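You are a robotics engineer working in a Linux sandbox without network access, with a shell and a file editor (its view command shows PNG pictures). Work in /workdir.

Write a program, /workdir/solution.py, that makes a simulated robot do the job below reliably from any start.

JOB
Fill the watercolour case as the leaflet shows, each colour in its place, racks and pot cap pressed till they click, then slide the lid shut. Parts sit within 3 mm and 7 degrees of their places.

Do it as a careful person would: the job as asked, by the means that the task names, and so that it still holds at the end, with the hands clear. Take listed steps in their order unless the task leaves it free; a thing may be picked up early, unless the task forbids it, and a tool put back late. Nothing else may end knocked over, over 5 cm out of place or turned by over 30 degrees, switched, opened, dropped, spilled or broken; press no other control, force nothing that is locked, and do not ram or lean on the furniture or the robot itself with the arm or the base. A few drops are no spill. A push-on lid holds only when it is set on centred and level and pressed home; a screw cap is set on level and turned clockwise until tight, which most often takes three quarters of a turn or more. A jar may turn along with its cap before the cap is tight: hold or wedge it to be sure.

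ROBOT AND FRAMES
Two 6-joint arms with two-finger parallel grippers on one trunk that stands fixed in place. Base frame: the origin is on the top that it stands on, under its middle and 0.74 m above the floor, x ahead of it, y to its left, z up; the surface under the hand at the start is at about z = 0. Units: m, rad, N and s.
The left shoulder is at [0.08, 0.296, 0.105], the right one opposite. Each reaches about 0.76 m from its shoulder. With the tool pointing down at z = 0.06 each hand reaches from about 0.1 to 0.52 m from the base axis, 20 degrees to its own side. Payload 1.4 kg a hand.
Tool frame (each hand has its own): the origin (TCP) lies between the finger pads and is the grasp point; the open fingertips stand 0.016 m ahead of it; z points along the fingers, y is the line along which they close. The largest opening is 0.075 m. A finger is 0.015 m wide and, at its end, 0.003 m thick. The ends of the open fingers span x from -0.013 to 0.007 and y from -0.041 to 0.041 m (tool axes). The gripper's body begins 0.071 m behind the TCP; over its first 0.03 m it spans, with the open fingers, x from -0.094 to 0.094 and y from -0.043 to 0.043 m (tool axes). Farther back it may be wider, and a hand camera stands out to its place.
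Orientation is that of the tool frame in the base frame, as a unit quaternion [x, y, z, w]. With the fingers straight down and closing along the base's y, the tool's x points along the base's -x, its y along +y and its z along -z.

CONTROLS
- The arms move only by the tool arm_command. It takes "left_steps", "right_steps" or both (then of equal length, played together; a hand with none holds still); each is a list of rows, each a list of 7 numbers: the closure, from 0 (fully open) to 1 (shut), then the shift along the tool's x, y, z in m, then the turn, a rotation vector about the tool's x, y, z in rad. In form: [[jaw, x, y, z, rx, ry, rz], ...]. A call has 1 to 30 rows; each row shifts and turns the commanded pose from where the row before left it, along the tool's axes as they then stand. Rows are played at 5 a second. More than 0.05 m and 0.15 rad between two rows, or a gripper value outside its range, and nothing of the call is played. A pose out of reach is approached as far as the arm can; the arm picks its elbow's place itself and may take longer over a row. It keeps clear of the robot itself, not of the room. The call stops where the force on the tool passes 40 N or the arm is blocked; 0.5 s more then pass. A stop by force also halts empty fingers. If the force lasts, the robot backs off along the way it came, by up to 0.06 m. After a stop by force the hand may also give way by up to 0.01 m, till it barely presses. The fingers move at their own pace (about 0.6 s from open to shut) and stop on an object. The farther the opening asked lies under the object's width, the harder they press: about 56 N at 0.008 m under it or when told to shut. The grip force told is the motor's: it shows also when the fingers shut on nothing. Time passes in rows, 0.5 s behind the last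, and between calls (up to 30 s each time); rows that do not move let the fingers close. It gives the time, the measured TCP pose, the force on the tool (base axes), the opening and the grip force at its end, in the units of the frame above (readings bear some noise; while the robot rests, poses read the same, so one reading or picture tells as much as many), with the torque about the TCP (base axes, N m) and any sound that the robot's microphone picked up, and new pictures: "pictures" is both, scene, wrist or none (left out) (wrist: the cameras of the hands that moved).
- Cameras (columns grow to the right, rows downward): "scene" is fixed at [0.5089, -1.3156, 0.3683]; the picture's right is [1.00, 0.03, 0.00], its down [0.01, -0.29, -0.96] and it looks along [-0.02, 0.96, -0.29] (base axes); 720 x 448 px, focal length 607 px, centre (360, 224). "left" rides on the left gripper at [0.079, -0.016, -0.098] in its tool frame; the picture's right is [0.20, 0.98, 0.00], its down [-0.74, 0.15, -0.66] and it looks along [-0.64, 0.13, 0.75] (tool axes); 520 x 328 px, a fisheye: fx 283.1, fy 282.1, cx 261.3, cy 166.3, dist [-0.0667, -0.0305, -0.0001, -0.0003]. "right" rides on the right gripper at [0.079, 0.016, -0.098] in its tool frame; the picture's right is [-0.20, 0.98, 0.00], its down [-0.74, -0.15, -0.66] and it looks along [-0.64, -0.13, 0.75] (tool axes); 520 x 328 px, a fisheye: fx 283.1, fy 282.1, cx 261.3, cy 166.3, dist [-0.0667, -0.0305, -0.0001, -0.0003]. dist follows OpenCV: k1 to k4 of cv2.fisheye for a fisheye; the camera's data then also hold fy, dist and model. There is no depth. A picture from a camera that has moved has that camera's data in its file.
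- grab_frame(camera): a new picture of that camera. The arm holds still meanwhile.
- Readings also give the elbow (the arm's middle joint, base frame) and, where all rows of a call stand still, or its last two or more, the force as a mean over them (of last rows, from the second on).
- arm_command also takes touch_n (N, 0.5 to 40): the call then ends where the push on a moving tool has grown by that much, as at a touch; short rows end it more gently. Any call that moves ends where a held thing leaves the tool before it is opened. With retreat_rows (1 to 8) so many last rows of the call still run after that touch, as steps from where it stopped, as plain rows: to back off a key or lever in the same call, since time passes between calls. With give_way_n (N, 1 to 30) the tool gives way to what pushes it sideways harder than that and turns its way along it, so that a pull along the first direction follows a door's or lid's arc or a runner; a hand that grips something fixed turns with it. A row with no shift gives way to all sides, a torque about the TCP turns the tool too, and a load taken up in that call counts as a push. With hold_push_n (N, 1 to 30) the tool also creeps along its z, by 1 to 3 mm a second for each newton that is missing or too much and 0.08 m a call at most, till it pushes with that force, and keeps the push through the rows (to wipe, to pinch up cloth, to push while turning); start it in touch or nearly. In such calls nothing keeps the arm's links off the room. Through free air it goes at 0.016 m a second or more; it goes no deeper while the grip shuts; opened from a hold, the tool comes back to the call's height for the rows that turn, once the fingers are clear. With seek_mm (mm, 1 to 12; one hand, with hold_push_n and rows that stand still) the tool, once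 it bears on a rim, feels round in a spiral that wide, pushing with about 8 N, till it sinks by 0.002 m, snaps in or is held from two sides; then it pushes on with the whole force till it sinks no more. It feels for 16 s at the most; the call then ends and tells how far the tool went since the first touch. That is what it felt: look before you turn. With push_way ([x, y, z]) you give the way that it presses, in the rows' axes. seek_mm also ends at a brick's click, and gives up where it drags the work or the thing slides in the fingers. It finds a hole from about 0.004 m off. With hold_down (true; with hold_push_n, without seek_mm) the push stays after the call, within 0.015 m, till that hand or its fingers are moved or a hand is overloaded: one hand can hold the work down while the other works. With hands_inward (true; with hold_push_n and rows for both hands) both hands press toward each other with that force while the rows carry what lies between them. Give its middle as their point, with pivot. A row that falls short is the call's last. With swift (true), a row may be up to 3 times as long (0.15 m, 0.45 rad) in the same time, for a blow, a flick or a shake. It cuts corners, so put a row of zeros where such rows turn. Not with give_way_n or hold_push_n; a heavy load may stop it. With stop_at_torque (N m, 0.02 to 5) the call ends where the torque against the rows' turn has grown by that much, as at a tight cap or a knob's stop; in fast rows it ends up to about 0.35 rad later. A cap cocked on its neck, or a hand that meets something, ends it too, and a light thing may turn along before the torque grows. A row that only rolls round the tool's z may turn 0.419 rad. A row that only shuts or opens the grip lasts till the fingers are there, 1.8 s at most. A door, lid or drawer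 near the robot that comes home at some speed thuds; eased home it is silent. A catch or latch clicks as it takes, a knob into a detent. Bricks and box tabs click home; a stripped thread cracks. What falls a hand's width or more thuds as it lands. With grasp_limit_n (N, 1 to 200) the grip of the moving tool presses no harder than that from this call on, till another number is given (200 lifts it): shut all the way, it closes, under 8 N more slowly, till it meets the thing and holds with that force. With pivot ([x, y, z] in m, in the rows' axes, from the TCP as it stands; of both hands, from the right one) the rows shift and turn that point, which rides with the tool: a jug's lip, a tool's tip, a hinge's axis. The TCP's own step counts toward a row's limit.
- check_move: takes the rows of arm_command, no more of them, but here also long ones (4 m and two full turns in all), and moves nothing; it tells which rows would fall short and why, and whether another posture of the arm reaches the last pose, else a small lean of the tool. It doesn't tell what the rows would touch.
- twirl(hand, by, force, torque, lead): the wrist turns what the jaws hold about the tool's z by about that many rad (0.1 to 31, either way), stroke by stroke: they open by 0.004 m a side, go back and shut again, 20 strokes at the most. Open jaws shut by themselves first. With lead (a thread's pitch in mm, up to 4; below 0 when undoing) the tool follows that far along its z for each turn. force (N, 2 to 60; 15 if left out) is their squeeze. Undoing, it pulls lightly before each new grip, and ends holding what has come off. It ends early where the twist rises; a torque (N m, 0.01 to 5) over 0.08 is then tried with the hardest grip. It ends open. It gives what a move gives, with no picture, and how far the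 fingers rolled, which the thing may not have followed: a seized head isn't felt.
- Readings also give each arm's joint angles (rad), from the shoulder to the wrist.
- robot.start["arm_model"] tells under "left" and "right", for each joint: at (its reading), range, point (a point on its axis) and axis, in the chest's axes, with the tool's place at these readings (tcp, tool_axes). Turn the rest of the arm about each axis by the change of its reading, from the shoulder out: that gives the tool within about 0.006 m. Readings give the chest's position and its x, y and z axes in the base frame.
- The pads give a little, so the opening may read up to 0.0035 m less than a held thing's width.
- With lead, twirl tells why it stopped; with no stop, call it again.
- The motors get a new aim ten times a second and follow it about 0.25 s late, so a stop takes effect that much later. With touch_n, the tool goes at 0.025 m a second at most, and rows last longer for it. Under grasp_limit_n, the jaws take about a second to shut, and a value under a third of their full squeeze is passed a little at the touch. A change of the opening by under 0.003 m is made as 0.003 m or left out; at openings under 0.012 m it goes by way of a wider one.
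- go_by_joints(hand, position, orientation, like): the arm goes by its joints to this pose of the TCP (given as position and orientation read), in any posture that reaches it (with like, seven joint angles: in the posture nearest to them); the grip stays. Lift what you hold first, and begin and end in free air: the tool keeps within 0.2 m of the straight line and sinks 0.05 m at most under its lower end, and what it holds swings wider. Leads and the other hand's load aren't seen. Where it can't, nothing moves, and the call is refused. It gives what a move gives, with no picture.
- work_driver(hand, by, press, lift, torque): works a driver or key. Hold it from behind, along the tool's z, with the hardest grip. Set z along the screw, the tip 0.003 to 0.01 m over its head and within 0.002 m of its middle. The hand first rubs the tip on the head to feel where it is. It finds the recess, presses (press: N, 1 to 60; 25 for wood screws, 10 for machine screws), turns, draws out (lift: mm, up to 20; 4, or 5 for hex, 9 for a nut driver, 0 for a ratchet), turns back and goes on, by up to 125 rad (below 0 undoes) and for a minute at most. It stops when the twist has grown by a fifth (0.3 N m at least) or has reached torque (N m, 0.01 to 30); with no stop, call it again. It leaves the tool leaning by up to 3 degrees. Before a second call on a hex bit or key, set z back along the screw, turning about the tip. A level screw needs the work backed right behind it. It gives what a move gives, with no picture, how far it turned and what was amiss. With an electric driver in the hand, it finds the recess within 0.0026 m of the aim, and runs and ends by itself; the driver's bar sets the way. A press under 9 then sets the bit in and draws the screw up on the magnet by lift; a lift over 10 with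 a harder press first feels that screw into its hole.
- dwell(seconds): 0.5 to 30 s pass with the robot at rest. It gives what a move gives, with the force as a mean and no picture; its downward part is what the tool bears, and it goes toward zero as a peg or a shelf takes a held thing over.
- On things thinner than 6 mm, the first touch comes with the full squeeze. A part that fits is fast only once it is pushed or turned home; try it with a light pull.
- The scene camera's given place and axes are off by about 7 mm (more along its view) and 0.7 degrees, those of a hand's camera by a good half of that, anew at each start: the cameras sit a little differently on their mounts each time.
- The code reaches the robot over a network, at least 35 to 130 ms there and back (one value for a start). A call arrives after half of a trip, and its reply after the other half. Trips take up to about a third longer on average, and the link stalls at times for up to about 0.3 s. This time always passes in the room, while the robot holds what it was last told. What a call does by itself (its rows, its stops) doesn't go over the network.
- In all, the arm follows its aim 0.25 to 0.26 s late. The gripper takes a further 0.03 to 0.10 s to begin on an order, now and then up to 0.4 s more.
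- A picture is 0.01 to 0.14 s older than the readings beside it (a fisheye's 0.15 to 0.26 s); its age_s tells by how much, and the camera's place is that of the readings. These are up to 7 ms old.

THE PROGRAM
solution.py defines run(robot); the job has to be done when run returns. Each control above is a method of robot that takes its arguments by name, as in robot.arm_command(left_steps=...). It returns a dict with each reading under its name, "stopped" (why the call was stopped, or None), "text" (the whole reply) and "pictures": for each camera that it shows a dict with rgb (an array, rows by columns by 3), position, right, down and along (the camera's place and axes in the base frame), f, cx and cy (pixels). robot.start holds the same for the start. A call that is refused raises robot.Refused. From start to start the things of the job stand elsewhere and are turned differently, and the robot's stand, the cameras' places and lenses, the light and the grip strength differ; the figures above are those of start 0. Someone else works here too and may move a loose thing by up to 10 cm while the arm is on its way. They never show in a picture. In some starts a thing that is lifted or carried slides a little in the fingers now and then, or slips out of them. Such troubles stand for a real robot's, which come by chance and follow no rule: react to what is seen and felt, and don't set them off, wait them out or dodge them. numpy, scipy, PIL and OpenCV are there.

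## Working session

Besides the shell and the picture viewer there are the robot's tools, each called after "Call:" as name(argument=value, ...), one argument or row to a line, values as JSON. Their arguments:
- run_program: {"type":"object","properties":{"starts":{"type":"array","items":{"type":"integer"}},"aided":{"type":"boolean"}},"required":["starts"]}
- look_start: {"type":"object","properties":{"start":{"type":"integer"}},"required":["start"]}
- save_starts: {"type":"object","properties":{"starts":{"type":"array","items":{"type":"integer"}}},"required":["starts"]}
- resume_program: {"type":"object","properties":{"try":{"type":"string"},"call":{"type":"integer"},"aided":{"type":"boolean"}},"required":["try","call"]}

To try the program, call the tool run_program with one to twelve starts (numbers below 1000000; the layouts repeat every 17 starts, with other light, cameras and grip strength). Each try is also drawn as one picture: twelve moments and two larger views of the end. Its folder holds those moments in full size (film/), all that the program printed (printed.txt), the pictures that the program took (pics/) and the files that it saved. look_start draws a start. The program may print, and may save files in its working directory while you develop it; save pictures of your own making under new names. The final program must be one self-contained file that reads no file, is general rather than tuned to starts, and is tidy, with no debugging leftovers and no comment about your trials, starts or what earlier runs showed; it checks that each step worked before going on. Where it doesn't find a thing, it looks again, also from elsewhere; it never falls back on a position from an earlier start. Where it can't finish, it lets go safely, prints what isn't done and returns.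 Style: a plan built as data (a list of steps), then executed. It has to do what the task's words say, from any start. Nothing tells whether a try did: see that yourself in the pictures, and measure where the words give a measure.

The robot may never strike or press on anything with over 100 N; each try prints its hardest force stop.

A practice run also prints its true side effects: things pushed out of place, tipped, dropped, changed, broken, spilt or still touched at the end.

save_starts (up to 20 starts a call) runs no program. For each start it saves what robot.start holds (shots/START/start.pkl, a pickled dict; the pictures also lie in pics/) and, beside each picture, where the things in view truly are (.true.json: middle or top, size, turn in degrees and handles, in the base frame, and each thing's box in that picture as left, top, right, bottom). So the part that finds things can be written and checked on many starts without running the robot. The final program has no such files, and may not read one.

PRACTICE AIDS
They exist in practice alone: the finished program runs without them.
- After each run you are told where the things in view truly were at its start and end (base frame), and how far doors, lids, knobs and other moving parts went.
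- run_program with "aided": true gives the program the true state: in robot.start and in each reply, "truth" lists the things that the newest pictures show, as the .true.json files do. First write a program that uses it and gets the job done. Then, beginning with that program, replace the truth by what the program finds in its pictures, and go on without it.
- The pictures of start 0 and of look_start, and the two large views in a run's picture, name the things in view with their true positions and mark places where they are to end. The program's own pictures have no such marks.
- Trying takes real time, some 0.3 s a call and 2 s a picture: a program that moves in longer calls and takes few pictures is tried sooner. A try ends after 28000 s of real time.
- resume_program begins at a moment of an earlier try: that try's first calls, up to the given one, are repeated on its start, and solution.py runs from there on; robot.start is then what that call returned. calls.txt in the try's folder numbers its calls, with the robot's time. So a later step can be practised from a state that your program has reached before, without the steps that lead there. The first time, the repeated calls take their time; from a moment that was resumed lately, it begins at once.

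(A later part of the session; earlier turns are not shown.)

```bash
cd /workdir && cat src/d_arm.py | sed -n 1,251p
```

```text
# ---------------------------------------------------------------- one arm

FULL_GAP = 0.075
PAD = np.array([0.00075, 0, 0.0125])    # the point of the pads that takes a part, in the tool frame
PLAY = 0.001 * np.array([3.5, 1, 0.5, 2.5, 3.5, 2])      # a link trails its motor by this much
STIFFNESS = np.array([80, 80, 80, 10, 10, 10])           # of the motors, in N m per rad
OFFSETS, SAG, MOUNT = slice(0, 6), slice(6, 9), slice(9, 15)
ERROR_DOUBT = np.array([0.03] + [0.05] * 5 + [0.03] * 3 + [0.004] * 3 + [0.012] * 3)


def levers(q):
    """How far out the hand hangs from the shoulder, the elbow and the wrist, in the joints' places."""
    slope = q[..., 1] + q[..., 2] - np.pi / 2
    wrist = -0.13 * np.sin(slope + q[..., 3] - np.pi / 2)
    elbow = wrist + FOREARM[0] * np.cos(slope) + FOREARM[1] * np.sin(slope)
    return np.stack([elbow + UPPER_ARM * np.sin(q[..., 1]), elbow, wrist], -1)


class Arm:
    """An arm with what is known of its errors. Joint angles are the links' true ones unless named motor or aim."""

    def __init__(self, robot, name):
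        self.robot, self.name, self.side = robot, name, 1 if name == "left" else -1
        points = robot.start["arm_model"][name]["point"]
        self.root = np.round(robot.start["chest position"], 2) * (1, 1, 0) + (*points[0][:2], robot.start["chest position"][2])
        self.errors = np.zeros(len(ERROR_DOUBT))
        self.motor, self.way = None, np.zeros(6)
        self.clicks = 0                 # of parts that it heard click home, less those that it heard pop out
        self.read(robot.start)
        self.nominal_mount = inv(forward(self.root, self.motor)) @ View(robot.start["pictures"][name]).T
        self.aim, self.synced = self.motor.copy(), False
        self.rub, self.stops = np.ones(6), np.full(6, 2)    # each joint's friction over the usual, and from how many stops
        self.opening = self.gap
        self.held = self.hold = None    # the part in the fingers, and its pose in the tool frame
        self.grasp = None               # how it was taken
        self.gain = np.ones(3)          # the camera's white balance
        self.probe = View(robot.start["pictures"][name])    # to try out what a picture would show
        self.probe.T = self.mount
        self.probe.blocked |= self.probe.cover([np.vstack(finger_hulls(gap)[:4]) for gap in (0, FULL_GAP)] + finger_hulls(0)[4:], 4)
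        self.probe.blocked[:12] = self.probe.blocked[-12:] = True

    def read(self, reply):
        j, s = reply[self.name + "_joint angles"], self.side
        motor = np.array([-s * j[0], j[1], j[3], j[4], s * (j[5] - np.pi / 2), s * j[6]])
        position = forward(self.root, motor)[:3, 3]
        J = jacobian(self.root, motor, position)[:3]
        motor += J.T @ np.linalg.solve(J @ J.T + 0.02 * np.eye(3), reply[self.name + "_position"] - position)
        if self.motor is not None:
            self.way = np.clip(self.way + (motor - self.motor) / np.maximum(PLAY, 0.002), -1, 1)
        self.motor, self.reply = motor, reply
        self.gap = reply[self.name + "_finger_gap"]
        self.listen(reply)

    def listen(self, reply):
        heard = reply.get("heard") or ""
        self.clicks += heard.count("snap") - heard.count("pop")
        return reply

    def bend(self, q):
        """True minus motor angles, without the play."""
        bend = np.zeros(np.shape(q)) + self.errors[OFFSETS]
        bend[..., 1:4] += self.errors[SAG] * levers(q)
        return bend

    def joints(self, motor, way):
        return motor + self.bend(motor) - PLAY * way

    @property
    def q(self):
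        return self.joints(self.motor, self.way)

    @property
    def tool(self):
        return forward(self.root, self.q)

    @property
    def mount(self):
        return nudge(self.nominal_mount, self.errors[MOUNT])

    @property
    def load(self):
        """Balls round what is held, in the tool frame."""
        return None if self.held is None else placed(self.hold, self.held.kind.balls)

    @property
    def empty(self):
        """Whether the fingers have shut farther than what they took would let them."""
        return self.gap < max(self.grasp.width - 0.005, 0.001)

    def friction(self, q):
        """How far a moving motor trails its aim."""
        shoulder, _, wrist = np.abs(levers(q))
        return 0.001 * self.rub * (7, np.clip(66 * shoulder - 2, 8, 30), 18, 13 + 35 * wrist, 13, 14)

    def strain(self, q, point, force):
        """How far the motors must be aimed past their angles for a point of the tool to exert a force."""
        return jacobian(self.root, q, apply(forward(self.root, q), point))[:3].T @ force / STIFFNESS

    def give(self, way):
        """How far the pads give way to a newton along a way."""
        return self.strain(self.q, PAD, way) ** 2 @ STIFFNESS

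    def droop(self, q):
        """How far the weight of the arm and of what it holds takes the motors past their aim."""
        load = 0 if self.held is None else self.strain(q, self.hold[:3, 3], self.held.kind.weight * UP)
        return np.r_[0, levers(q) * (0.014, 0.005, 0.02), 0, 0] - load

    def lag(self):
        """How far the motors trail their aim, in units of their friction."""
        return (self.aim + self.droop(self.q) - self.motor) / self.friction(self.q)

    def slack(self, q):
        """How far the motors stay from their limits at these angles; -1 where there are none."""
        motor = q - self.bend(q)
        return np.nan_to_num(np.minimum(motor - JOINT_LOW, JOINT_HIGH - motor).min(-1), nan=-1)

    def self_gap(self, q, gap):
        """How clear of the robot itself the hand is for the controller, which goes by the motors' angles."""
        upper, _, tool = arm_balls(self.root, q - self.bend(q))
        hand = placed(tool, hand_balls(self.side, gap))
        foot = (box_distance(hand[..., :3] - self.root * (1, 1, 0), -FOOT, FOOT) - hand[..., 3]).min(-1)
        return np.min([foot, ball_gap(hand, upper[..., 2:, :]), ball_gap(hand, MAST_BALLS[:10])], 0)

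    def balls(self):
        upper, fore, tool = arm_balls(self.root, self.q)
        return np.vstack([upper, fore, placed(tool, hand_balls(self.side, self.gap))])

    def outline(self, q):
        """Fewer and larger balls round the arm at some angles."""
        upper, fore, tool = arm_balls(self.root, q)
        return np.vstack([upper, fore, placed(tool, HAND_OUTLINE)])

    def reach(self, tools):
        """The angles for poses of the tool, which are leant outward about the pads where the elbow or the wrist needs it."""
        pads = apply(tools, PAD)
        axes = np.cross(unit((pads - self.root) * (1, 1, 0)), UP)
        q = inverse(self.root, pose(pads) @ rot(np.multiply.outer(np.arange(0, 0.25, 0.005), axes)) @ pose(-pads) @ tools)
        motor = q - self.bend(q)
        able = (motor[..., 2] > JOINT_LOW[2] + 0.13) * (1 + (motor[..., 3] < JOINT_HIGH[3] - 0.05))
        if not able.any(0).all():
            raise Trouble(f"the {self.name} arm can't reach")
        return np.take_along_axis(q, able.argmax(0)[None, ..., None], 0)[0]

    def sync(self):
        """Tell the controller the motors' aim anew, since steps add up with small errors; failing that, where they stand."""
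        stand, s = self.motor, self.side
        if stand[2] < JOINT_LOW[2]:
            stand = self.reach(self.tool[None])[0] - self.bend(stand)
        for aim in np.clip([self.aim] * self.synced + [stand], JOINT_LOW + 0.01, JOINT_HIGH - 0.01):
            T = forward(self.root, aim)
            with suppress(self.robot.Refused):
                self.read(self.robot.go_by_joints(
                    hand=self.name, position=T[:3, 3].tolist(), orientation=Rotation.from_matrix(T[:3, :3]).as_quat().tolist(),
                    like=np.r_[-s * aim[0], aim[1], 0, aim[2], aim[3], s * aim[4] + np.pi / 2, s * aim[5]].tolist()))
                self.aim, self.synced = aim, True
                return
        self.aim, self.synced = self.motor.copy(), False

    def play(self, aims, pace=0.04, still=0, **options):
        """Lead the motors' aim through a list of angles, by at most pace metres a row."""
        path = [self.aim]
        for aim in np.clip(np.reshape(aims, (-1, 6)), JOINT_LOW, JOINT_HIGH):
            poses = forward(self.root, np.linspace(path[-1], aim, 9))
            steps = between(poses[:-1], poses[1:])
            count = 8 * max(norm(steps[:, :3]).max() / pace, norm(steps[:, 3:]).max() / min(0.135, 5 * pace))
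            path += list(np.linspace(path[-1], aim, int(count) + 2)[1:])
        path += path[-1:] * still
        for first in range(1, len(path), 30):
            aims = np.array([self.aim] + path[first:first + 30])
            poses = forward(self.root, aims)
            steps = inv(poses[:-1]) @ poses[1:]
            rows = np.c_[np.full(len(steps), np.clip(1 - self.opening / FULL_GAP, 0, 1)), steps[:, :3, 3], rotvec(steps)]
            reply = self.robot.arm_command(**{self.name + "_steps": rows.tolist()}, **options)
            self.read(reply)
            self.aim, short = aims[-1], "out of reach" in reply["text"]
            touched = reply["stopped"] or "leant on" in reply["text"] and "it leant on something"
            if (touched or np.abs(self.aim - self.motor).max() > 0.35
                    or short and norm(between(poses[-1], forward(self.root, self.motor))[:3]) > 0.03):
                self.aim, self.synced = self.motor.copy(), False
                raise Trouble(f"the {self.name} arm was held up: {touched}") if touched else Shortfall(f"the {self.name} arm fell short")
            if short:
                self.sync()

    def follow(self, path, pace=0.04, still=1, forces=(0 * UP,), point=PAD, **options):
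        """Lead the links through a list of angles, aiming ahead by the friction, the play and the forces to bear on with."""
        aims, last, play, run = [], self.q, self.way, np.zeros(6)
        lead = np.clip(self.lag(), -0.7, 0.7)
        shares = np.linspace(0, len(forces) - 1, len(path) + 1)[1:]
        for q, force in zip(path, np.transpose([np.interp(shares, range(len(forces)), f) for f in np.transpose(forces)])):
            step = np.where(np.abs(q - last) > 0.002, q - last, 0)
            last, run = last + step, np.where(run * step < 0, 0, run) + step
            lead, play = (np.where(step, np.sign(step), old) for old in (lead, play))
            aims.append(q - self.bend(q - self.bend(q)) + PLAY * play + self.friction(q) * lead - self.droop(q)
                        + self.strain(q, point, force))
        self.play(aims, pace, still, **options)
        if still and not np.any(forces) and self.tool[2, 3] > 0.07:
            self.stops = self.stops + (np.abs(run) > 0.035)
            self.rub = self.rub * (1 + (np.abs(run) > 0.035) * np.clip(lead * self.lag() - 1, -0.7, 0.7) / self.stops)

    def glide(self, *targets, pace=0.012, **options):
        """Lead the tool along straight lines through poses."""
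        poses = [self.tool]
        for T in targets:
            start, step = poses[-1], between(poses[-1], T)
            shares = np.linspace(0, 1, 2 + int(max(norm(step[:3]), 0.15 * norm(step[3:])) / max(0.9 * pace, 0.005)))
            poses += [nudge(start, share * step) for share in shares[1:]]
        self.follow(self.reach(np.array(poses[1:])), pace, **options)

    def miss(self, T):
        """Where the pads are, from where they would be at a pose and in its axes."""
        return apply(inv(T) @ self.tool, PAD) - PAD

    def settle(self, T, allowed):
        """Make up, joint by joint, for what the friction has left of the way to a pose; False if the pads stay too far off."""
        for _ in range(3):
            if np.all(np.abs(self.miss(T)) < allowed) or np.abs(self.lag()).max() > 3.5:
                break
            step = self.reach(T[None])[0] - self.q
            way = np.sign(step) * (np.abs(step) > 0.0015)
            stuck = np.maximum(0.7 - way * self.lag(), 0) * self.friction(self.q) + (1 - way * self.way) * PLAY
            self.play([self.aim + step + way * stuck], 0.012, still=2)
            note("settle", self.miss(T) / MM, np.round(step * 1000), np.round(self.lag(), 1))
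        return np.all(np.abs(self.miss(T)) < allowed)

    def push(self, force, point=PAD, **options):
        """Aim the motors so that a point of the tool bears on what it touches with a force."""
        strain = self.strain(self.q, point, force)
        self.play([self.motor - self.droop(self.q) + strain + np.clip(strain, -self.friction(self.q), self.friction(self.q))], **options)

    def grip(self, opening, **options):
        self.opening = opening
        self.play([], still=2, **options)

    def look(self, bodies):
        """A picture, in which the balls bodies stand in the way."""
        view = View(self.listen(self.robot.grab_frame(camera=self.name))["pictures"][self.name])
        view.arm, view.motor, view.way, view.gap, view.bodies = self, self.motor, self.way, self.gap, bodies
        self.locate(view)
        self.mask(view)
        return view

    def locate(self, view):
        view.tool = forward(self.root, self.joints(view.motor, view.way))
        view.T = view.tool @ self.mount

    def mask(self, view):
        view.balance(self.gain)
        fingers = view.cover([apply(view.tool, hull) for hull in finger_hulls(view.gap)], 3)
        view.blocked = view.off_lens | fingers | view.cover_balls(view.bodies)
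```

```bash
cd /workdir && cp -r src bak/12_src && grep -n "spot cap\|SITS cap\|TROUBLE" runs/064_start78/notes.txt | cut -c1-150 | head -40; cat vw.py | head -40; cat t109.py
```

```text
84:187 spot cap None ['0.48', '0.68'] [3.2 3.7 3.5 | 3.4 13.4 0.7] tilt 12
87:193 spot cap None ['0.11', '0.10'] [18.6 16.1 6.4 | -0.0 -0.0 0.0] tilt 0
89:193 TROUBLE pot cap the cap is not where it was t0 299s
94:236 spot cap None ['0.67'] [-0.4 -1.4 0.1 | -1.3 -3.0 -1.0] tilt 9
97:242 spot cap None ['0.09'] [-17.3 2.4 -0.6 | -0.0 -0.0 0.0] tilt 0
99:242 TROUBLE pot cap the cap is not where it was t1 353s
117:362 spot cap None ['0.65'] [2.0 -1.0 2.5 | -1.7 -0.8 0.4] tilt 10
120:368 spot cap None ['0.10'] [-14.6 -8.2 -5.4 | 0.0 0.0 -0.0] tilt 0
122:368 TROUBLE pot cap the cap is not where it was t2 509s
127:408 spot cap None ['0.46'] [5.5 -7.2 -4.9 | 0.1 0.5 -0.3] tilt 1
129:411 spot cap None ['0.54'] [0.9 0.4 -1.9 | 0.4 0.8 -0.4] tilt 0
140:429 spot cap None ['0.43'] [-1.0 1.3 -0.5 | 0.4 0.2 0.0] tilt 0
142:432 spot cap None ['0.73'] [-0.8 4.7 5.8 | -0.3 -0.0 0.1] tilt 0
144:435 spot cap None ['0.52'] [-0.2 -0.2 0.0 | 0.3 0.0 -0.1] tilt 0
155:451 SITS cap [0.39, 0.42] [ 1.4 -1.   1.7] 
165:462 TROUBLE click the pot cap there was no click t3 611s
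182:502 spot cap None ['0.74'] [-2.7 -2.0 0.0 | 0.2 0.1 0.3] tilt 2
184:504 spot cap None ['0.63'] [-0.7 -0.1 -1.4 | -0.0 0.4 0.2] tilt 2
194:519 SITS cap [0.41, 0.46] [ 3.1 -0.1  3.2] 
198:522 SITS cap [0.41, 0.46, 0.49] [ 2.6 -0.7  4.9] 
203:525 SITS cap [0.41, 0.47, 0.49, 0.46] [ 2.4 -0.6  4.9] 
205:525 TROUBLE pot cap the pot cap is not to be seen in its seat t4 677s
222:565 spot cap None ['0.71', '0.73'] [-3.8 2.1 -0.9 | -3.0 0.6 -0.9] tilt 5
224:567 spot cap None ['0.65'] [-0.9 -0.1 -0.5 | -3.8 1.9 -0.9] tilt 1
234:582 SITS cap [0.4, 0.43] [2.4 0.4 2.9] 
238:585 SITS cap [0.43, 0.41, 0.4] [ 2.6 -1.  -0.9] 
243:588 SITS cap [0.42, 0.39, 0.41, 0.48] [ 1.  -1.6  2.7] 
253:599 TROUBLE click the pot cap there was no click t5 763s
270:643 spot cap None ['0.71'] [-1.4 2.8 0.7 | -0.1 0.2 0.2] tilt 2
272:645 spot cap None ['0.56'] [0.7 0.5 -1.5 | -0.5 0.1 -0.3] tilt 1
282:660 SITS cap [0.45, 0.43] [-0.1 -2.   6.5] 
286:663 SITS cap [0.45, 0.43, 0.5] [-0.1 -3.   3. ] 
291:666 SITS cap [0.45, 0.43, 0.5, 0.41] [-0.4 -2.6  4.2] 
293:666 TROUBLE pot cap the pot cap is not to be seen in its seat t6 827s
311:793 spot cap None ['0.73'] [-3.6 0.1 -0.4 | -0.1 0.5 0.3] tilt 4
313:795 spot cap None ['0.62'] [-0.3 0.1 -0.5 | -1.6 1.3 -0.6] tilt 2
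323:810 SITS cap [0.37, 0.44] [ 0.7 -2.1  5.6] 
327:813 SITS cap [0.37, 0.45, 0.53] [-0.1 -3.2 -0.7] 
332:816 SITS cap [0.37, 0.44, 0.55, 0.41] [-1.3 -2.8  1.9] 
334:816 TROUBLE pot cap the pot cap is not to be seen in its seat t7 1035s
# vw.py RUN [-s scale] [-c cols] [-z half] [-n] calls... : logged views with overlays -> pics/a.png
from dbg import *
KN={k.name:k for k in KINDS}
def rundir(r): return r if '/' in str(r) else sorted(glob.glob('/workdir/runs/%s*'%r))[0]
def views_of(r):
    L=pickle.load(open(rundir(r)+'/log.pkl','rb'));out={}
    for e in L['views']:
        v=View(dict(rgb=e['rgb'] if e['rgb'].ndim==3 else cv2.imdecode(e['rgb'],1),f=e['focal'][0],fy=e['focal'][1],cx=e['centre'][0],cy=e['centre'][1],dist=e['dist'],position=e['T'][:3,3],right=e['T'][:3,0],down=e['T'][:3,1],along=e['T'][:3,2]))
        v.balance(e['gain']);v.blocked=np.unpackbits(e['blocked'])[:v.blocked.size].reshape(v.blocked.shape)>0;v.tool,v.gap,v.e=e['tool'],e['gap'],e;out[e['call']]=v
    return out,L['log']
def crop(im,v,p,half,sc):
    u,r=(v.project(p)*sc).astype(int);h=int(half*sc);u=np.clip(u,h,im.shape[1]-h);r=np.clip(r,min(h,im.shape[0]//2),im.shape[0]-min(h,im.shape[0]//2))
    return im[max(r-h,0):r+h,u-h:u+h]
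if __name__=='__main__':
    import argparse
    ap=argparse.ArgumentParser();ap.add_argument('run');ap.add_argument('calls',nargs='*',type=int);ap.add_argument('-s',type=float,default=1);ap.add_argument('-c',type=int,default=2);ap.add_argument('-z',type=int,default=0);ap.add_argument('-n',action='store_true')
    a=ap.parse_intermixed_args();V,_=views_of(a.run);ims=[]
    for c in a.calls or V:
        v=V[c];im=canvas(v,a.s,.8)
        if not a.n:
            for k,T,col in v.e['parts']:
                if k!=v.e['held'] or norm(T[:3,3]-(v.tool@v.e['hold'])[:3,3])>.2: overlay(im,v,KN[k].wire,T,a.s)
            if v.e['held']: overlay(im,v,KN[v.e['held']].wire,v.tool@v.e['hold'],a.s,(255,0,255))
            overlay(im,v,case_wire,v.e['case'],a.s,(0,255,255))
        if a.z: im=crop(im,v,apply(v.tool,(0,0,.016)),a.z,a.s).copy()
        cv2.putText(im,str(c),(4,16),0,.55,(0,255,255),2);ims.append(im)
    sheet(ims,a.c)
# t109.py RUN ck kind x,y from to : how the finder scores the part at a place
from dl import *
w=loadck(sys.argv[1],sys.argv[2]);room=w.room;kind=KN[sys.argv[3]];p=np.array(eval(sys.argv[4])+(0.007,))
V,_=views_of(sys.argv[1])
room.parts=[q for q in room.parts if q.seat is not None or q.kind is not kind or q.score>0.66]
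for rng in sys.argv[5:]:
    a,b=map(int,rng.split('-'));views=[v for c,v in V.items() if a<=c<=b]
    plan_at=cache(lambda h:Mosaic(views,room.ground,p[:2]-.1,p[:2]+.1,h))
    for rest in kind.rests:
        C=candidates(room,views,kind,rest,plan_at)
        for k,T in enumerate(C):
            if norm(apply(T,kind.middle)[:2]-p[:2])<.015:
                part=resting_part(room,kind,T,views);print(rng,'rest',np.round(rest[2,:3]),'rank',k,'score %.2f merit %.2f'%(part.score,merit(room,part)),part.tone if part.tone is None else np.round(part.tone,1),[None if (t:=top_tone(v,kind,part.T)) is None else np.round(t,1).tolist() for v in best_views(views,kind,part.T)]);break
```

```bash
cd /workdir && cat > t123.py <<'E'
# t123.py kind run:call... : zoomed crops round a kind's part
from vw import *
kind=KN[sys.argv[1]];ims=[];cacheV={}
for a in sys.argv[2:]:
    r,c=a.split(':')
    if r not in cacheV: cacheV[r]=views_of(r)[0]
    v=cacheV[r][int(c)]
    Ts=[T for k,T,_ in v.e['parts'] if k==kind.name]
    T=min(Ts,key=lambda T:norm(T[:3,3]-v.tool[:3,3]))
    im=crop(canvas(v,2.5,.8),v,apply(T,kind.middle),55,2.5).copy();cv2.putText(im,a[-9:],(4,16),0,.55,(0,255,255),2);ims.append(im)
sheet(ims,4)
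E
grep -h "spot cap" runs/064_start85/notes.txt runs/064_start97/notes.txt | head -5; python t123.py cap 064_start78:187 064_start78:236 064_start78:362 064_start78:408 064_start78:432 064_start78:502 064_start78:565 064_start78:643 064_start78:793 064_start78:451 064_start78:519 064_start78:522
```

```text
230 spot cap None ['0.62', '0.76'] [-2.0 -4.6 1.4 | 11.2 -5.7 0.7] tilt 11
234 spot cap None ['0.74'] [1.2 3.0 0.2 | -2.4 5.8 2.1] tilt 6
237 spot cap None ['0.59'] [2.3 0.7 -0.0 | 1.0 -2.8 -3.2] tilt 8
191 spot cap None ['0.64'] [0.5 -0.5 1.2 | 0.2 0.2 0.1] tilt 0
194 spot cap None ['0.50'] [-1.4 2.0 -0.6 | 0.4 0.4 0.1] tilt 1
```

View /workdir/pics/a.png

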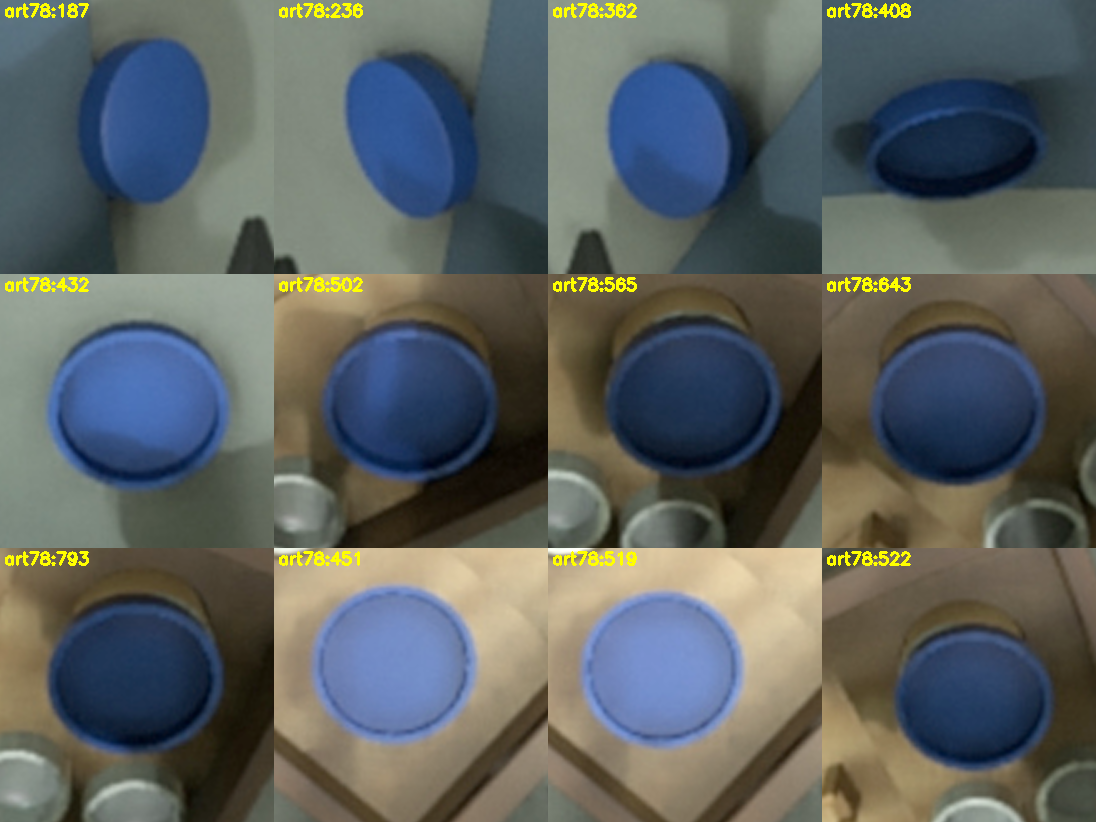

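```bash
cd /workdir && ./build.sh && cat > t124.py <<'E'
# mouth score statistics at the spot views
from vw import *
import re
R={'cap':(18.7,),'well':(13.6,),'pot':(15.5,16.5,17.2)}
out={}
for d in sorted(glob.glob('runs/06[2-4]_*')):
    try: V,_=views_of(d)
    except Exception: continue
    for l in open(d+'/notes.txt'):
        m=re.match(r"(\d+) spot (cap|well|pot) None \[(.*?)\] \[(.*?)\]",l)
        if not m or int(m[1]) not in V: continue
        c,k=int(m[1]),m[2];v=V[c];kind=KN[k]
        if max(float(x.strip("' ")) for x in m[3].split(','))<.4: continue
        step=np.array([float(x) for x in m[4].replace('|','').split()])*np.r_[[MM]*3,[DEG]*3]
        Ts=[T for kk,T,_ in v.e['parts'] if kk==k]
        if not Ts: continue
        T=nudge(min(Ts,key=lambda T:norm(T[:3,3]-v.tool[:3,3])),step)
        if T[2,2]<.9 or norm(T[:3,3]-v.tool[:3,3])>.12: continue
        f=fit(v,kind.wire,T,(.002,.002,.001,.01,.01,.01),(4,2.5),paint_at(v,kind,T))
        if f.score<.4: continue
        for r in R[k]:
            w=ring(r,2*kind.half[2]/MM,BRIGHT)*(1,1,1,-1,-1,-1,1)
            g=fit(v,lambda e,u:w,f.T,(.0005,.0005,.0005,.01,.01,.01),(3,2.5))
            flipped=k=='cap' and '064_start78' in d and c>400
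            out.setdefault((k,r,flipped),[]).append((round(g.score,2),g.count,d[-11:],c))
for k,L in out.items():
    L.sort();s=[x[0] for x in L];print(k,len(L),np.percentile(s,[0,2,10,50,90,98,100]).round(2).tolist(),L[:3] if k[2] or k[0]!='cap' else L[-4:])
E
python t124.py
```

```text
('well', 13.6, False) 175 [0.22, 0.5, 0.64, 0.91, 0.97, 0.98, 0.98] [(0.22, 32, '062_start67', 844), (0.23, 32, '062_start67', 847), (0.39, 32, '062_start67', 796)]
('pot', 15.5, False) 91 [0.01, 0.02, 0.16, 0.33, 0.54, 0.68, 0.83] [(0.01, 32, '064_start78', 169), (0.02, 32, '062_start52', 792), (0.02, 32, '064_start85', 170)]
('pot', 16.5, False) 91 [0.14, 0.19, 0.32, 0.43, 0.7, 0.8, 0.85] [(0.14, 32, '064_start86', 353), (0.16, 32, '063_start84', 1029), (0.2, 32, '062_start51', 735)]
('pot', 17.2, False) 91 [0.29, 0.39, 0.45, 0.61, 0.83, 0.89, 0.91] [(0.29, 28, '64_start101', 332), (0.38, 32, '063_start80', 745), (0.39, 32, '064_start84', 463)]
('cap', 18.7, False) 74 [0.02, 0.02, 0.08, 0.26, 0.46, 0.7, 0.95] [(0.48, 32, '064_start86', 372), (0.49, 32, '064_start86', 388), (0.87, 32, '063_start78', 976), (0.95, 32, '063_start78', 979)]
('cap', 18.7, True) 25 [0.65, 0.67, 0.71, 0.83, 0.9, 0.91, 0.91] [(0.65, 32, '064_start78', 411), (0.7, 32, '064_start78', 408), (0.7, 32, '064_start78', 429)]
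```

```bash
cd /workdir && sed -i 's/(.0005,.0005,.0005,.01,.01,.01),(3,2.5))/(.0003,.0003,.0003,.005,.005,.005),(2,))/; s/(15.5,16.5,17.2)/(17.2,17.6)/; s/(18.7,)/(18.2,18.7)/; s/.064_start78. in d and c>400/("064_start78" in d and c>400 or "063_start78" in d and c>970)/' t124.py && python t124.py && python t123.py well 062_start67:796 062_start67:844 062_start67:847 && cp pics/a.png pics/b.png && python t123.py pot 064_start101:332 063_start80:745 064_start84:463 064_start85:170 && python -c "
import cv2,numpy as np
a=cv2.imread('pics/a.png');b=cv2.imread('pics/b.png');b=np.pad(b,((0,0),(0,a.shape[1]-b.shape[1]),(0,0)));cv2.imwrite('pics/a.png',np.vstack([b,a]))"
```

```text
('well', 13.6, False) 175 [0.2, 0.44, 0.61, 0.88, 0.96, 0.97, 0.97] [(0.2, 32, '062_start67', 844), (0.21, 32, '062_start67', 847), (0.37, 32, '062_start67', 796)]
('pot', 17.2, False) 91 [0.14, 0.24, 0.32, 0.48, 0.74, 0.8, 0.81] [(0.14, 32, '064_start86', 353), (0.21, 28, '64_start101', 332), (0.25, 32, '062_start51', 735)]
('pot', 17.6, False) 91 [0.25, 0.37, 0.4, 0.61, 0.82, 0.87, 0.88] [(0.25, 28, '64_start101', 332), (0.36, 32, '063_start80', 739), (0.37, 32, '063_start80', 707)]
('cap', 18.2, False) 72 [0.0, 0.0, 0.01, 0.07, 0.33, 0.4, 0.43] [(0.37, 32, '064_start95', 218), (0.39, 32, '062_start63', 741), (0.4, 32, '064_start86', 388), (0.43, 32, '064_start69', 192)]
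('cap', 18.7, False) 72 [0.0, 0.0, 0.01, 0.15, 0.39, 0.42, 0.44] [(0.41, 32, '064_start95', 218), (0.41, 32, '064_start97', 191), (0.42, 32, '064_start69', 192), (0.44, 32, '064_start86', 388)]
('cap', 18.2, True) 27 [0.39, 0.44, 0.53, 0.77, 0.86, 0.88, 0.89] [(0.39, 32, '064_start78', 408), (0.49, 32, '064_start78', 435), (0.52, 32, '064_start78', 429)]
('cap', 18.7, True) 27 [0.46, 0.51, 0.6, 0.75, 0.85, 0.88, 0.9] [(0.46, 32, '064_start78', 408), (0.56, 32, '064_start78', 411), (0.58, 32, '064_start78', 429)]
```

View /workdir/pics/a.png

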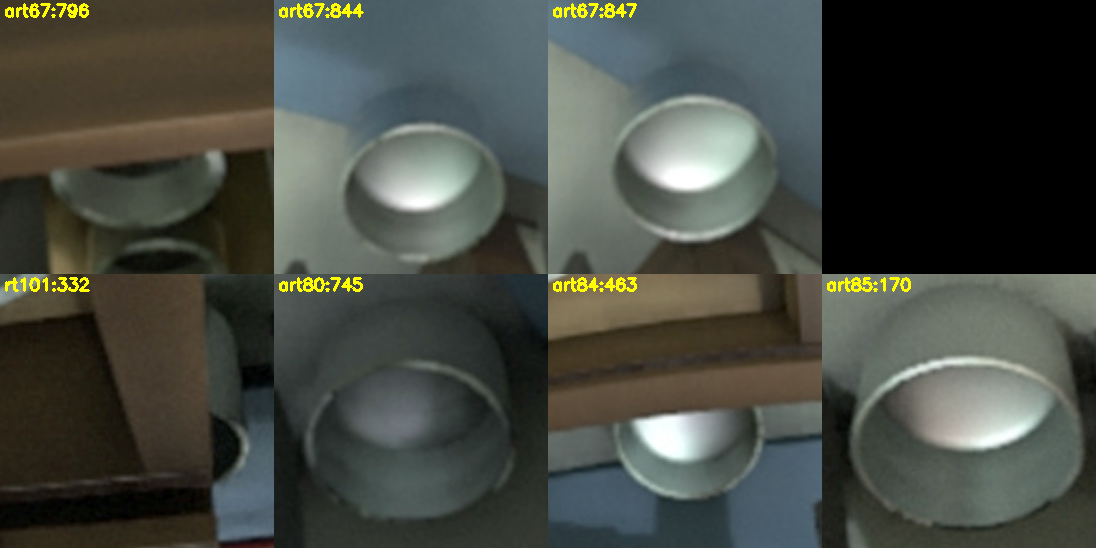

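```bash
cd /workdir && cat ed.py && cat t111.py && grep -n "^def ring" -A12 src/b_vision.py && grep -n "^def levelled" -A10 src/*.py | cut -d- -f2- && grep -n "KINDS" src/*.py | grep -v "LARGE\|CLICKING" ; grep -n "TROUBLE\|search\|again\|SITS cap" runs/064_start69/notes.txt | cut -c1-170 | tail -22
```

```text
def sub(path, old, new, count=1):
    path='src/'+path+'.py' if '.' not in path else path
    s=open(path).read(); assert old in s, (path, old); open(path,'w').write(s.replace(old,new,count))
def cut(path, a, b, new):
    path='src/'+path+'.py' if '.' not in path else path
    s=open(path).read(); i=s.index(a); j=s.index(b,i) if b else len(s); open(path,'w').write(s[:i]+new+s[j:])
from dl import *
for ck in sys.argv[2:]:
    w=loadck(sys.argv[1],ck);print(ck,' '.join('%s(%.0f %.0f %.0f t%.0f s%.2f)'%(p.colour or p.kind.name,*p.middle/MM,tilt_of(p.T)/DEG,p.score) for p in w.room.parts if p.seat is None),'case (%.0f %.0f y%.0f)'%(*w.room.case.T[:2,3]/MM,yaw_of(w.room.case.T)/DEG))
121:def ring(radius, z, look, x=0.0, y=0.0, count=32):
122-    c, s = np.cos(np.arange(count) * 2 * np.pi / count), np.sin(np.arange(count) * 2 * np.pi / count)
123-    return np.c_[MM * (x + radius * c), MM * (y + radius * s), np.full(count, MM * z), -s, c, 0 * c, np.full(count, look)]
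124-
125-
126-def facing(wire, eye, slant=0.0):
127-    """Which samples of a level, anticlockwise outline lie on sides that the eye sees, at least at a slant."""
128-    return (np.cross(wire[:, 3:6], UP) * unit(eye - wire[:, :3])).sum(1) > slant
129-
130-
131-def silhouette(half_x, half_y, low, high, eye, look, step):
132-    """The level edges that outline an upright box: low on the near sides, high on the far ones."""
133-    wire = loop(rectangle(half_x, half_y, high), look, step)
src/a_geometry.py:119:def levelled(T):
120-    """T turned the short way so that one of its axes stands upright."""
121-    axis = np.abs(T[2, :3]).argmax()
122-    way = np.cross(T[:3, axis] * np.sign(T[2, axis]), UP)
123-    return nudge(T, np.r_[0, 0, 0, unit(way) * np.arcsin(norm(way))])
124-
125-
126-def wrap(angle, period=2 * np.pi):
127-    return (angle + period / 2) % period - period / 2
128-
129-
src/f_parts.py:82:KINDS = (LID_KIND, RACK_KIND, BRUSH_KIND, CAP_KIND, WELL_KIND, POT_KIND, PAN_KIND)
src/i_find.py:116:    for kind in KINDS:
276:1067 search 33 views; found [('lid', np.float64(0.89)), ('rack', np.float64(0.9)), ('rack', np.float64(0.9)), ('brush', np.float64(0.78)), ('cap', np.float64(0.38)), 
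277:1073   again [('lid', np.float64(0.88)), ('rack', np.float64(0.9)), ('rack', np.float64(0.9)), ('brush', np.float64(0.78)), ('green', np.float64(0.87)), ('orange', np
279:1073 TROUBLE pot cap the pot cap was not found t5 1404s
280:1099 search 8 views; found [('lid', np.float64(0.92)), ('brush', np.float64(0.78))] 17
295:1207 search 32 views; found [('lid', np.float64(0.93)), ('rack', np.float64(0.89)), ('rack', np.float64(0.88)), ('brush', np.float64(0.78)), ('green', np.float64(0.85
296:1213   again [('lid', np.float64(0.93)), ('rack', np.float64(0.89)), ('rack', np.float64(0.89)), ('brush', np.float64(0.78)), ('green', np.float64(0.85)), ('orange', 
298:1213 TROUBLE pot cap the pot cap was not found t6 1550s
299:1235 search 7 views; found [('rack', np.float64(0.92)), ('rack', np.float64(0.92)), ('green', np.float64(0.86)), ('orange', np.float64(0.84)), ('blue', np.float64(0.6
314:1351 search 33 views; found [('lid', np.float64(0.88)), ('rack', np.float64(0.93)), ('rack', np.float64(0.92)), ('brush', np.float64(0.76)), ('green', np.float64(0.84
315:1357   again [('lid', np.float64(0.88)), ('rack', np.float64(0.95)), ('rack', np.float64(0.93)), ('brush', np.float64(0.76)), ('green', np.float64(0.84)), ('purple', 
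317:1357 TROUBLE pot cap the pot cap was not found t7 1707s
331:1465 search 31 views; found [('lid', np.float64(0.9)), ('rack', np.float64(0.94)), ('rack', np.float64(0.92)), ('brush', np.float64(0.75)), ('green', np.float64(0.83)
346:1573 search 31 views; found [('lid', np.float64(0.91)), ('rack', np.float64(0.92)), ('rack', np.float64(0.91)), ('brush', np.float64(0.79)), ('green', np.float64(0.84
348:1573 TROUBLE pot cap the pot cap was not found t8 1909s
362:1610 search 8 views; found [] 17
377:1717 search 31 views; found [('lid', np.float64(0.88)), ('rack', np.float64(0.93)), ('rack', np.float64(0.9)), ('brush', np.float64(0.78)), ('cap', np.float64(0.58)),
378:1723   again [('lid', np.float64(0.88)), ('rack', np.float64(0.95)), ('rack', np.float64(0.92)), ('brush', np.float64(0.78)), ('cap', np.float64(0.58)), ('green', np.
401:1763 SITS cap [0.56, 0.55] [-0.7 -0.5 -0.3] 
461:1871 search 8 views; found [('lid', np.float64(0.92))] 18
497:1923 TROUBLE shut the lid the case is not where it was t9 2275s
502:1955 search 6 views; found [] 18
537:2018 search 7 views; found [] 18
```

```bash
cd /workdir && cat > e.py <<'E'
from ed import *
# 1 no uphill drags
sub('j_slides','''    in_the_way = [(T, low, high) for T, low, high in room.boxes([part]) if T[2, 3] + MM * high[2] > underside + 0.002
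                  and box_distance(apply(inv(T) @ part.T, kind.surface)[:, :2], MM * np.array(low[:2]), MM * np.array(high[:2])).min() > -0.004]
''','''    in_the_way = [(T, low, high) for T, low, high in room.boxes([part]) if T[2, 3] + MM * high[2] > underside + 0.002
                  and not (kind in (LID_KIND, RACK_KIND) and lies_over(T, low, high))]
''')
sub('j_slides','''    kind, underside = part.kind, apply(part.T, part.kind.corners)[:, 2].min()
''','''    kind, underside = part.kind, apply(part.T, part.kind.corners)[:, 2].min()

    def lies_over(T, low, high):
        return box_distance(apply(inv(T) @ part.T, kind.surface)[:, :2], MM * np.array(low[:2]), MM * np.array(high[:2])).min() < -0.004

''')
# 2 corrective push
cut('l_worker','    def confirm(self','        rows, shifts, scores =','''    def confirm(self, arm, part, seat, views):
        """Look from more and more sides till a part is seen to sit in a seat, nudging a round one; False if it doesn't sit."""
        least, beside, over = SEATED[part.kind.name]
        for nudges_left in (2, 1, 0):
            for _ in range(4 - len(views)):
                views += filter(None, [self.look_round(arm, part.middle, views)])
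                score, off = self.seen_off(part.kind, seat, self.aligned(views))
                if len(views) > 1 and score > least and norm(off[:2]) < MM * beside and off[2] < MM * over:
                    return True
            if not (nudges_left and part.kind.round and score > 0.3 and 0.001 < norm(off[:2]) < 0.009 and self.nudge(arm, part, seat, off)):
                return False
            views = [self.room.look(arm)]

    def seen_off(self, kind, seat, views):
        """How well aligned views show a part's top about in a seat, and how far off it they show it."""
        wanted = self.room.case.T @ seat
''')
sub('l_worker','''rcond=None)[0] / MM
        note("SITS", kind.name, np.round(scores, 2).tolist(), off, truth(kind.name, apply(seat, kind.middle) / MM))
        return len(scores) > 0 and np.mean(scores) > least and norm(off[:2]) < beside and off[2] < over
''','''rcond=None)[0]
        note("SITS", kind.name, np.round(scores, 2).tolist(), off / MM, truth(kind.name, apply(seat, kind.middle) / MM))
        return np.mean(scores or 0), off

    def nudge(self, arm, part, seat, off):
        """Push a round part that leans out of its seat back in with the shut fingers; False if there is no room for them."""
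        room, side, way = self.room, unit(off * (1, 1, 0)), norm(off[:2]) + 0.007
        point = apply(room.case.T, np.r_[seat[:2, 3], NUDGE_HEIGHT]) + (part.kind.half[0] + way) * side
        tools = np.vstack(rot_z(heading(side) + np.pi / 2 + HALF_TURN)[:, None] @ rot_y(FROM_ABOVE * DEG) @ DOWN)
        tools = pose(point) @ tools @ pose(-fingertip(tools))
        costs = tool_costs(room, arm, tools, 0, room.boxes([part]))
        note("== nudge", off / MM, "cost %.1f" % costs.min())
        if not np.isfinite(costs.min()):
            return False
        arm.opening, start = 0, inv(room.case.T) @ tools[costs.argmin()]
        start = self.spot_case(self.go(arm, hover(room.case.T @ start))) @ start
        arm.glide(hover(start, 0.02), start, pace=0.008)
        arm.glide(pose(-way * side) @ start, pace=0.004)
        note("nudged", between(pose(-way * side) @ start, arm.tool), arm.force)
        arm.glide(start, hover(start), still=2)
        return True
''')
# 3, 5 finder
cut('i_find','def parts_in_case','def find_parts','''def parts_in_case(room, kind, rest, views, plans, leaning):
    """The parts that may have fallen into the case and lie there about one way up, or lean far over from that."""
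    leans = rot(apply(rot_z(np.arange(6) * np.pi / 3), np.array([0.6, 0, 0]))) if leaning else [np.eye(4)]
    guesses = []
    for floor, plan_at in plans.items() if views else ():
        places = [T for T in candidates(room, views, kind, rest, plan_at) if room.case.covers(Part(kind, T)) and room.vacant(Part(kind, T))]
        for T in places[:2 if leaning else 5]:
            middle = apply(T, kind.middle)
            guesses += [pose(middle + floor * UP) @ lean @ pose(-middle) @ T for lean in leans]
    return [examine(kind, T, views, (0.003, 0.003, 0.004, 0.25, 0.25, 0.15), hidden=room.behind_walls) for T in guesses]


''')
cut('i_find','    for kind in KINDS:','    room.name_paints()','''    for kinds in LOOK_ALIKES:
        found = []
        for way_up, leaning in [(k, False) for k in range(len(kinds[0].rests))] + [(0, True)]:
            for kind in filter(room.missing, kinds):
                rest = kind.rests[way_up]
                if not leaning:
                    places = [T for T in candidates(room, views, kind, rest, plan_at) if room.vacant(Part(kind, T))]
                    found += [resting_part(room, kind, T, views) for T in places[:2 * room.missing(kind) + 8]]
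                found += parts_in_case(room, kind, rest, case_views, floors, leaning)
            for part in sorted(found, key=belief, reverse=True):
                if room.missing(part.kind) and belief(part) > (least if leaning else 0.56) and room.vacant(part):
                    room.parts.append(replace(part, score=belief(part)))
''')
sub('f_parts','KINDS = (LID_KIND, RACK_KIND, BRUSH_KIND, CAP_KIND, WELL_KIND, POT_KIND, PAN_KIND)','LOOK_ALIKES = ((LID_KIND,), (RACK_KIND,), (BRUSH_KIND,), (CAP_KIND,), (WELL_KIND, POT_KIND), (PAN_KIND,))')
# 4 occlusion
sub('j_grasps','''        if seating:
            tools = poses @ np.array([grasp.shut for grasp in grasps])[:, None]
            eyes = np.array([apply(tools, arm.mount[:3, 3]) for arm in arms]).reshape(-1, 3)
            costs += 0.7 * room.behind_walls(eyes, apply(poses[0], 2 * kind.middle)).reshape(costs.shape)
''','''        tools = poses @ np.array([grasp.T for grasp in grasps])[:, None]
        top = apply(poses[0], kind.middle) + np.abs(poses[0, 2, :3]) @ kind.half * UP
        for lookouts in [tools] * (seating or taking) + [hover(tools)] * taking:
            eyes = np.array([apply(lookouts, arm.mount[:3, 3]) for arm in arms]).reshape(-1, 3)
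            costs += 0.7 * room.behind_walls(eyes, top).reshape(costs.shape)
''')
sub('k_handler','''            return self.spot_case(view)
        view = view.without(''','''            return self.spot_case(view)
        if kind is not LID_KIND and room.behind_walls(apply(part.T, kind.rim), view.eye).mean() > 0.8:
            note("spot: hidden")
            return part.T
        view = view.without(''')
# 7 feel
sub('k_handler','if abs(felt - error) > 0.007:','if abs(felt - error) > 0.007 and abs(felt) > 0.004:')
sub('k_handler','self.spot(part, view, height=0.004)\n        if part.kind in LARGE','self.spot(part, view, 0.016 if part.kind.round else 0.01, 0.004)\n        if part.kind in LARGE')
# 8 upside down
sub('f_parts','patch=None, propped=0, weight=0.0, outline=None, warmth=0):','patch=None, propped=0, weight=0.0, outline=None, warmth=0, mouth=None):')
sub('f_parts','''        self.round = len(''','''        self.mouth = mouth          # the inner radius of a hollow part's open end, in mm
        self.round = len(''')
sub('f_parts','''        self.corners = MM * np.vstack(''','''        self.overturn = pose(self.middle) @ OVER @ pose(-self.middle)
        self.corners = MM * np.vstack(''')
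sub('f_parts','[upright(16, 16, 17)], rot_z(ALL_ROUND), (ON_SIDE,))','[upright(16, 16, 17)], rot_z(ALL_ROUND), (ON_SIDE,), mouth=WELL_MOUTH)')
sub('f_parts','rot_z(ALL_ROUND), (), (11, 11, 10))','rot_z(ALL_ROUND), (ON_SIDE,), (11, 11, 10), mouth=18.7)')
sub('j_grasps','''    "cap": across((0, 0, 4.5), (0, 0, 1), 43, FROM_ABOVE, floor=1.2),''','''    "cap": from_either_end(CAP_KIND, across((0, 0, 4.5), (0, 0, 1), 43, FROM_ABOVE, floor=1.2)),''')
sub('j_grasps','''def astride(''','''def from_either_end(kind, grasps):
    """Some grasps, and the same for the part when it lies upside down."""
    return grasps + [replace(grasp, T=kind.overturn @ grasp.T, shut=kind.overturn @ grasp.shut, fitting=np.inf) for grasp in grasps]


def astride(''')
sub('k_handler','''            part.T = found.T
        if kind is PAN_KIND''','''            part.T = found.T
        if kind.mouth and reach > 0.005 and abs(part.T[2, 2]) > 0.9:
            part.T = way_up(view, kind, part.T, room.behind_walls)
        if kind is PAN_KIND''')
sub('k_handler','''class Handler:''','''def way_up(view, kind, T, hidden):
    """The pose of a hollow part that stands on one end, overturned if a picture shows that it is the other end."""
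    mouth = ring(kind.mouth, 2 * kind.half[2] / MM, BRIGHT) * (1, 1, 1, -1, -1, -1, 1)
    found = fit(view, lambda eye, up: mouth, T if T[2, 2] > 0 else T @ kind.overturn, [0.0003] * 3 + [0.005] * 3, (2,), hidden=hidden)
    open_above = (T[2, 2] > 0) != (kind is CAP_KIND)
    note("  mouth %.2f" % found.score, found.count, open_above)
    return T @ kind.overturn if found.count > 24 and (found.score < 0.33 if open_above else found.score > 0.55) else T


class Handler:''')
E
python e.py && grep -n "KINDS\b" *.py | grep -v "^lib.py\|^solution.py\|LARGE\|CLICKING\|^e.py" | cut -c1-80 | head -20; echo 'KINDS = sum(LOOK_ALIKES, ())' >> dev.py; cat dbg.py dl.py | head -40; cat t52.py
```

```text
t15.py:12:    for sc,kind,T in candidates(room,views,P[:,:2].min(0),P[:,:2].max(
t19.py:2:KN={k.name:k for k in KINDS}
vw.py:3:KN={k.name:k for k in KINDS}
from lib import *
import pickle,glob,sys,time
np.set_printoptions(precision=4,suppress=True,linewidth=170)
def canvas(v,sc=1,gam=0.7): return cv2.resize((255*(v.rgb[:,:,::-1]/255.)**gam).astype(np.uint8),None,fx=sc,fy=sc,interpolation=cv2.INTER_CUBIC if sc>=1 else cv2.INTER_AREA)
def overlay(im,v,wire_of,T,sc=1,col=(0,255,0)):
    w=wire_of(apply(inv(T),v.eye),T[2,:3]);P=apply(T,w[:,:3])
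    for u,r in np.round((v.project(P)+.5)*sc-.5).astype(int):
        if 0<=u<im.shape[1]-1 and 0<=r<im.shape[0]-1: im[r:r+(2 if sc>=2 else 1),u:u+(2 if sc>=2 else 1)]=col
    return im
def sheet(ims,cols,out='pics/a.png'):
    h=max(i.shape[0] for i in ims);w=max(i.shape[1] for i in ims)
    ims=[cv2.copyMakeBorder(i,0,h-i.shape[0],0,w-i.shape[1],0) for i in ims]
    while len(ims)%cols: ims.append(ims[0]*0)
    cv2.imwrite(out,np.vstack([np.hstack(ims[i:i+cols]) for i in range(0,len(ims),cols)]))
def fmt(T): return '(%.1f %.1f %.1f y%.1f t%.1f)'%(*(T[:3,3]*1000),yaw_of(T)/DEG,tilt_of(T)/DEG)

class Stub:
    def __init__(s,start): s.start=start
def dataset(path):
    D=pickle.load(open(path if '/' in str(path) else f'runs/009_start{path}/survey.pkl','rb'))
    arms={n:Arm(Stub(D['start']),n) for n in('left','right')};views=[];truth={}
    for e in D['log']:
        v=View(e['pic']);a=arms[e['arm']];v.arm,v.motor,v.way,v.gap=a,e['motor'],e['way'],e['gap'];a.locate(v)
        v.blocked=v.off_lens|v.cover([apply(v.tool,h) for h in finger_hulls(v.gap)],4);views.append(v)
        for t in e['truth'] or []: truth[(t['name'],*np.round(t['centre'],2))]=t
    for t in D['start'].get('truth',[]): truth[(t['name'],*np.round(t['centre'],2))]=t
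    for a in arms.values():
        vs=[v for v in views if v.arm is a]
        if vs:
            g=grey_gain(np.vstack([v.rgb for v in vs]),np.vstack([~v.blocked for v in vs]))
            for v in vs: v.balance(g)
    return D,arms,views,list(truth.values())
def bundle(groups,make,P,names,reaches=(5,3,3,2,2,2),prior=3.,start=2):
    """groups: dicts T0,T,spread,items=[(view,blocked,paint,extra)] sharing one pose. make(P,extra)->wire_of. Refines P[names] (mm)."""
    P=dict(P);n_=len(names)
    for it,reach in enumerate(reaches):
        H=np.eye(n_)/prior**2;g=np.zeros(n_);sq=[];sc=[];keep=[]
        for G in groups:
            T=G.setdefault('T',G['T0']);spread=G['spread']
            A=np.diag(1/np.square(spread)) if np.ndim(spread)==1 else np.linalg.inv(spread)
from t19 import *
import lib
class Sim(Worker):
    def __init__(s,room,arms): s.room,s.hands,s.arms,s.done,s.busy,s.txt=room,arms,room.arms,{},arms[0],''; s.home=room.boards[1].T; s.due=-99; s.misfits=[]
    def take(s,part,m):
        s.txt+=" %s%s%d>%d(%.1f)"%("PINCH "*m.grasp.by_rim,m.arm.name[0],tilt_of(m.start@m.grasp.T@DOWN)/DEG,tilt_of(m.end@m.grasp.shut@DOWN)/DEG,m.cost)
        m.arm.held,m.arm.hold,m.arm.grasp=part,inv(m.grasp.shut),m.grasp
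    def put(s,part,m): part.T=s.room.settled(part.kind,levelled(m.end)); m.arm.held=None; s.txt+='/l%d'%(norm(between(m.end,levelled(m.end))[3:])/DEG)
    def insert(s,arm,step,equal): part=arm.held; part.seat=step.T@equal; part.T=s.room.case.T@part.seat; arm.held=None; return part
    def search(s,*a): pass
    def approach(s,*a): return True
    def drag(s,d):
        p=d.part;p.drags+=1;T=dragged(p,apply(d.tool,fingertip(d.tool)),d.way)
        s.txt+=' D%s(%d,t%d,g%.1f)'%(p.kind.name[0],norm(d.way)/MM,tilt_of(d.tool@DOWN)/DEG,d.gain)
        p.T=s.room.settled(p.kind,levelled(T))
    def slide(s,part,path,force=0):
        m,done=farthest_move(s.room,s.hands,part,path);s.txt+=' S%s(%d/%d t%d r%.2f)'%(part.kind.name[0],len(done),len(path),tilt_of(m.start@m.grasp.T@DOWN)/DEG,norm(((m.start@m.grasp.T)[:3,3]-m.arm.root)[:2]));return done[-1]
    def spot_case(s,v): pass
    def press_home(s): return True
    def put_away(s,arm): s.put(arm.held,first_move(s.room,[arm],arm.held,None))
    def draw_back(s,a): pass
for s in map(int,sys.argv[1:]):
    room,arms=getroom(s);w=Sim(room,arms);out='';t0=time.time();room.wall=WALL
    un=[c for c in ROW if not any(p.colour==c for p in room.parts)]
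    for p in room.parts:
        if p.kind is PAN_KIND: p.colour=p.colour or un.pop()
    for step in PLAN[1:-1]:
        if step.action in (Worker.click,Worker.shut): continue
        if os.environ.get('LID') and step.kind not in (None,LID_KIND): p=w.part_for(step);p.seat=step.T;p.T=room.case.T@p.seat;continue
        w.txt='';t=time.time()
        if step.kind is LID_KIND:
            l=w.part_for(step);w.txt+=' r%.2f rem%.1f'%(min(norm((l.middle-a.root)[:2]) for a in arms),remoteness(room,arms,LID_KIND,l.T))
        try: step.action(w,step)
        except Trouble as e:
            w.txt+=' X '+str(e)
            for a in arms: a.held=None
            if step.kind is not None and step.kind is not LID_KIND: p=w.part_for(step);p.seat=step.T;p.T=room.case.T@p.seat
        if len(w.txt)>34 or 'S' in w.txt or 'D' in w.txt or 'X' in w.txt or 'P' in w.txt: out+='\n   %s %.0fs:%s'%(step.name,time.time()-t,w.txt)
        if step.name=='lid': out+=' e%.1f'%min(entry_costs(a,room.case.T) for a in arms)
    print(s,'%.0fs'%(time.time()-t0),out,flush=True)
```

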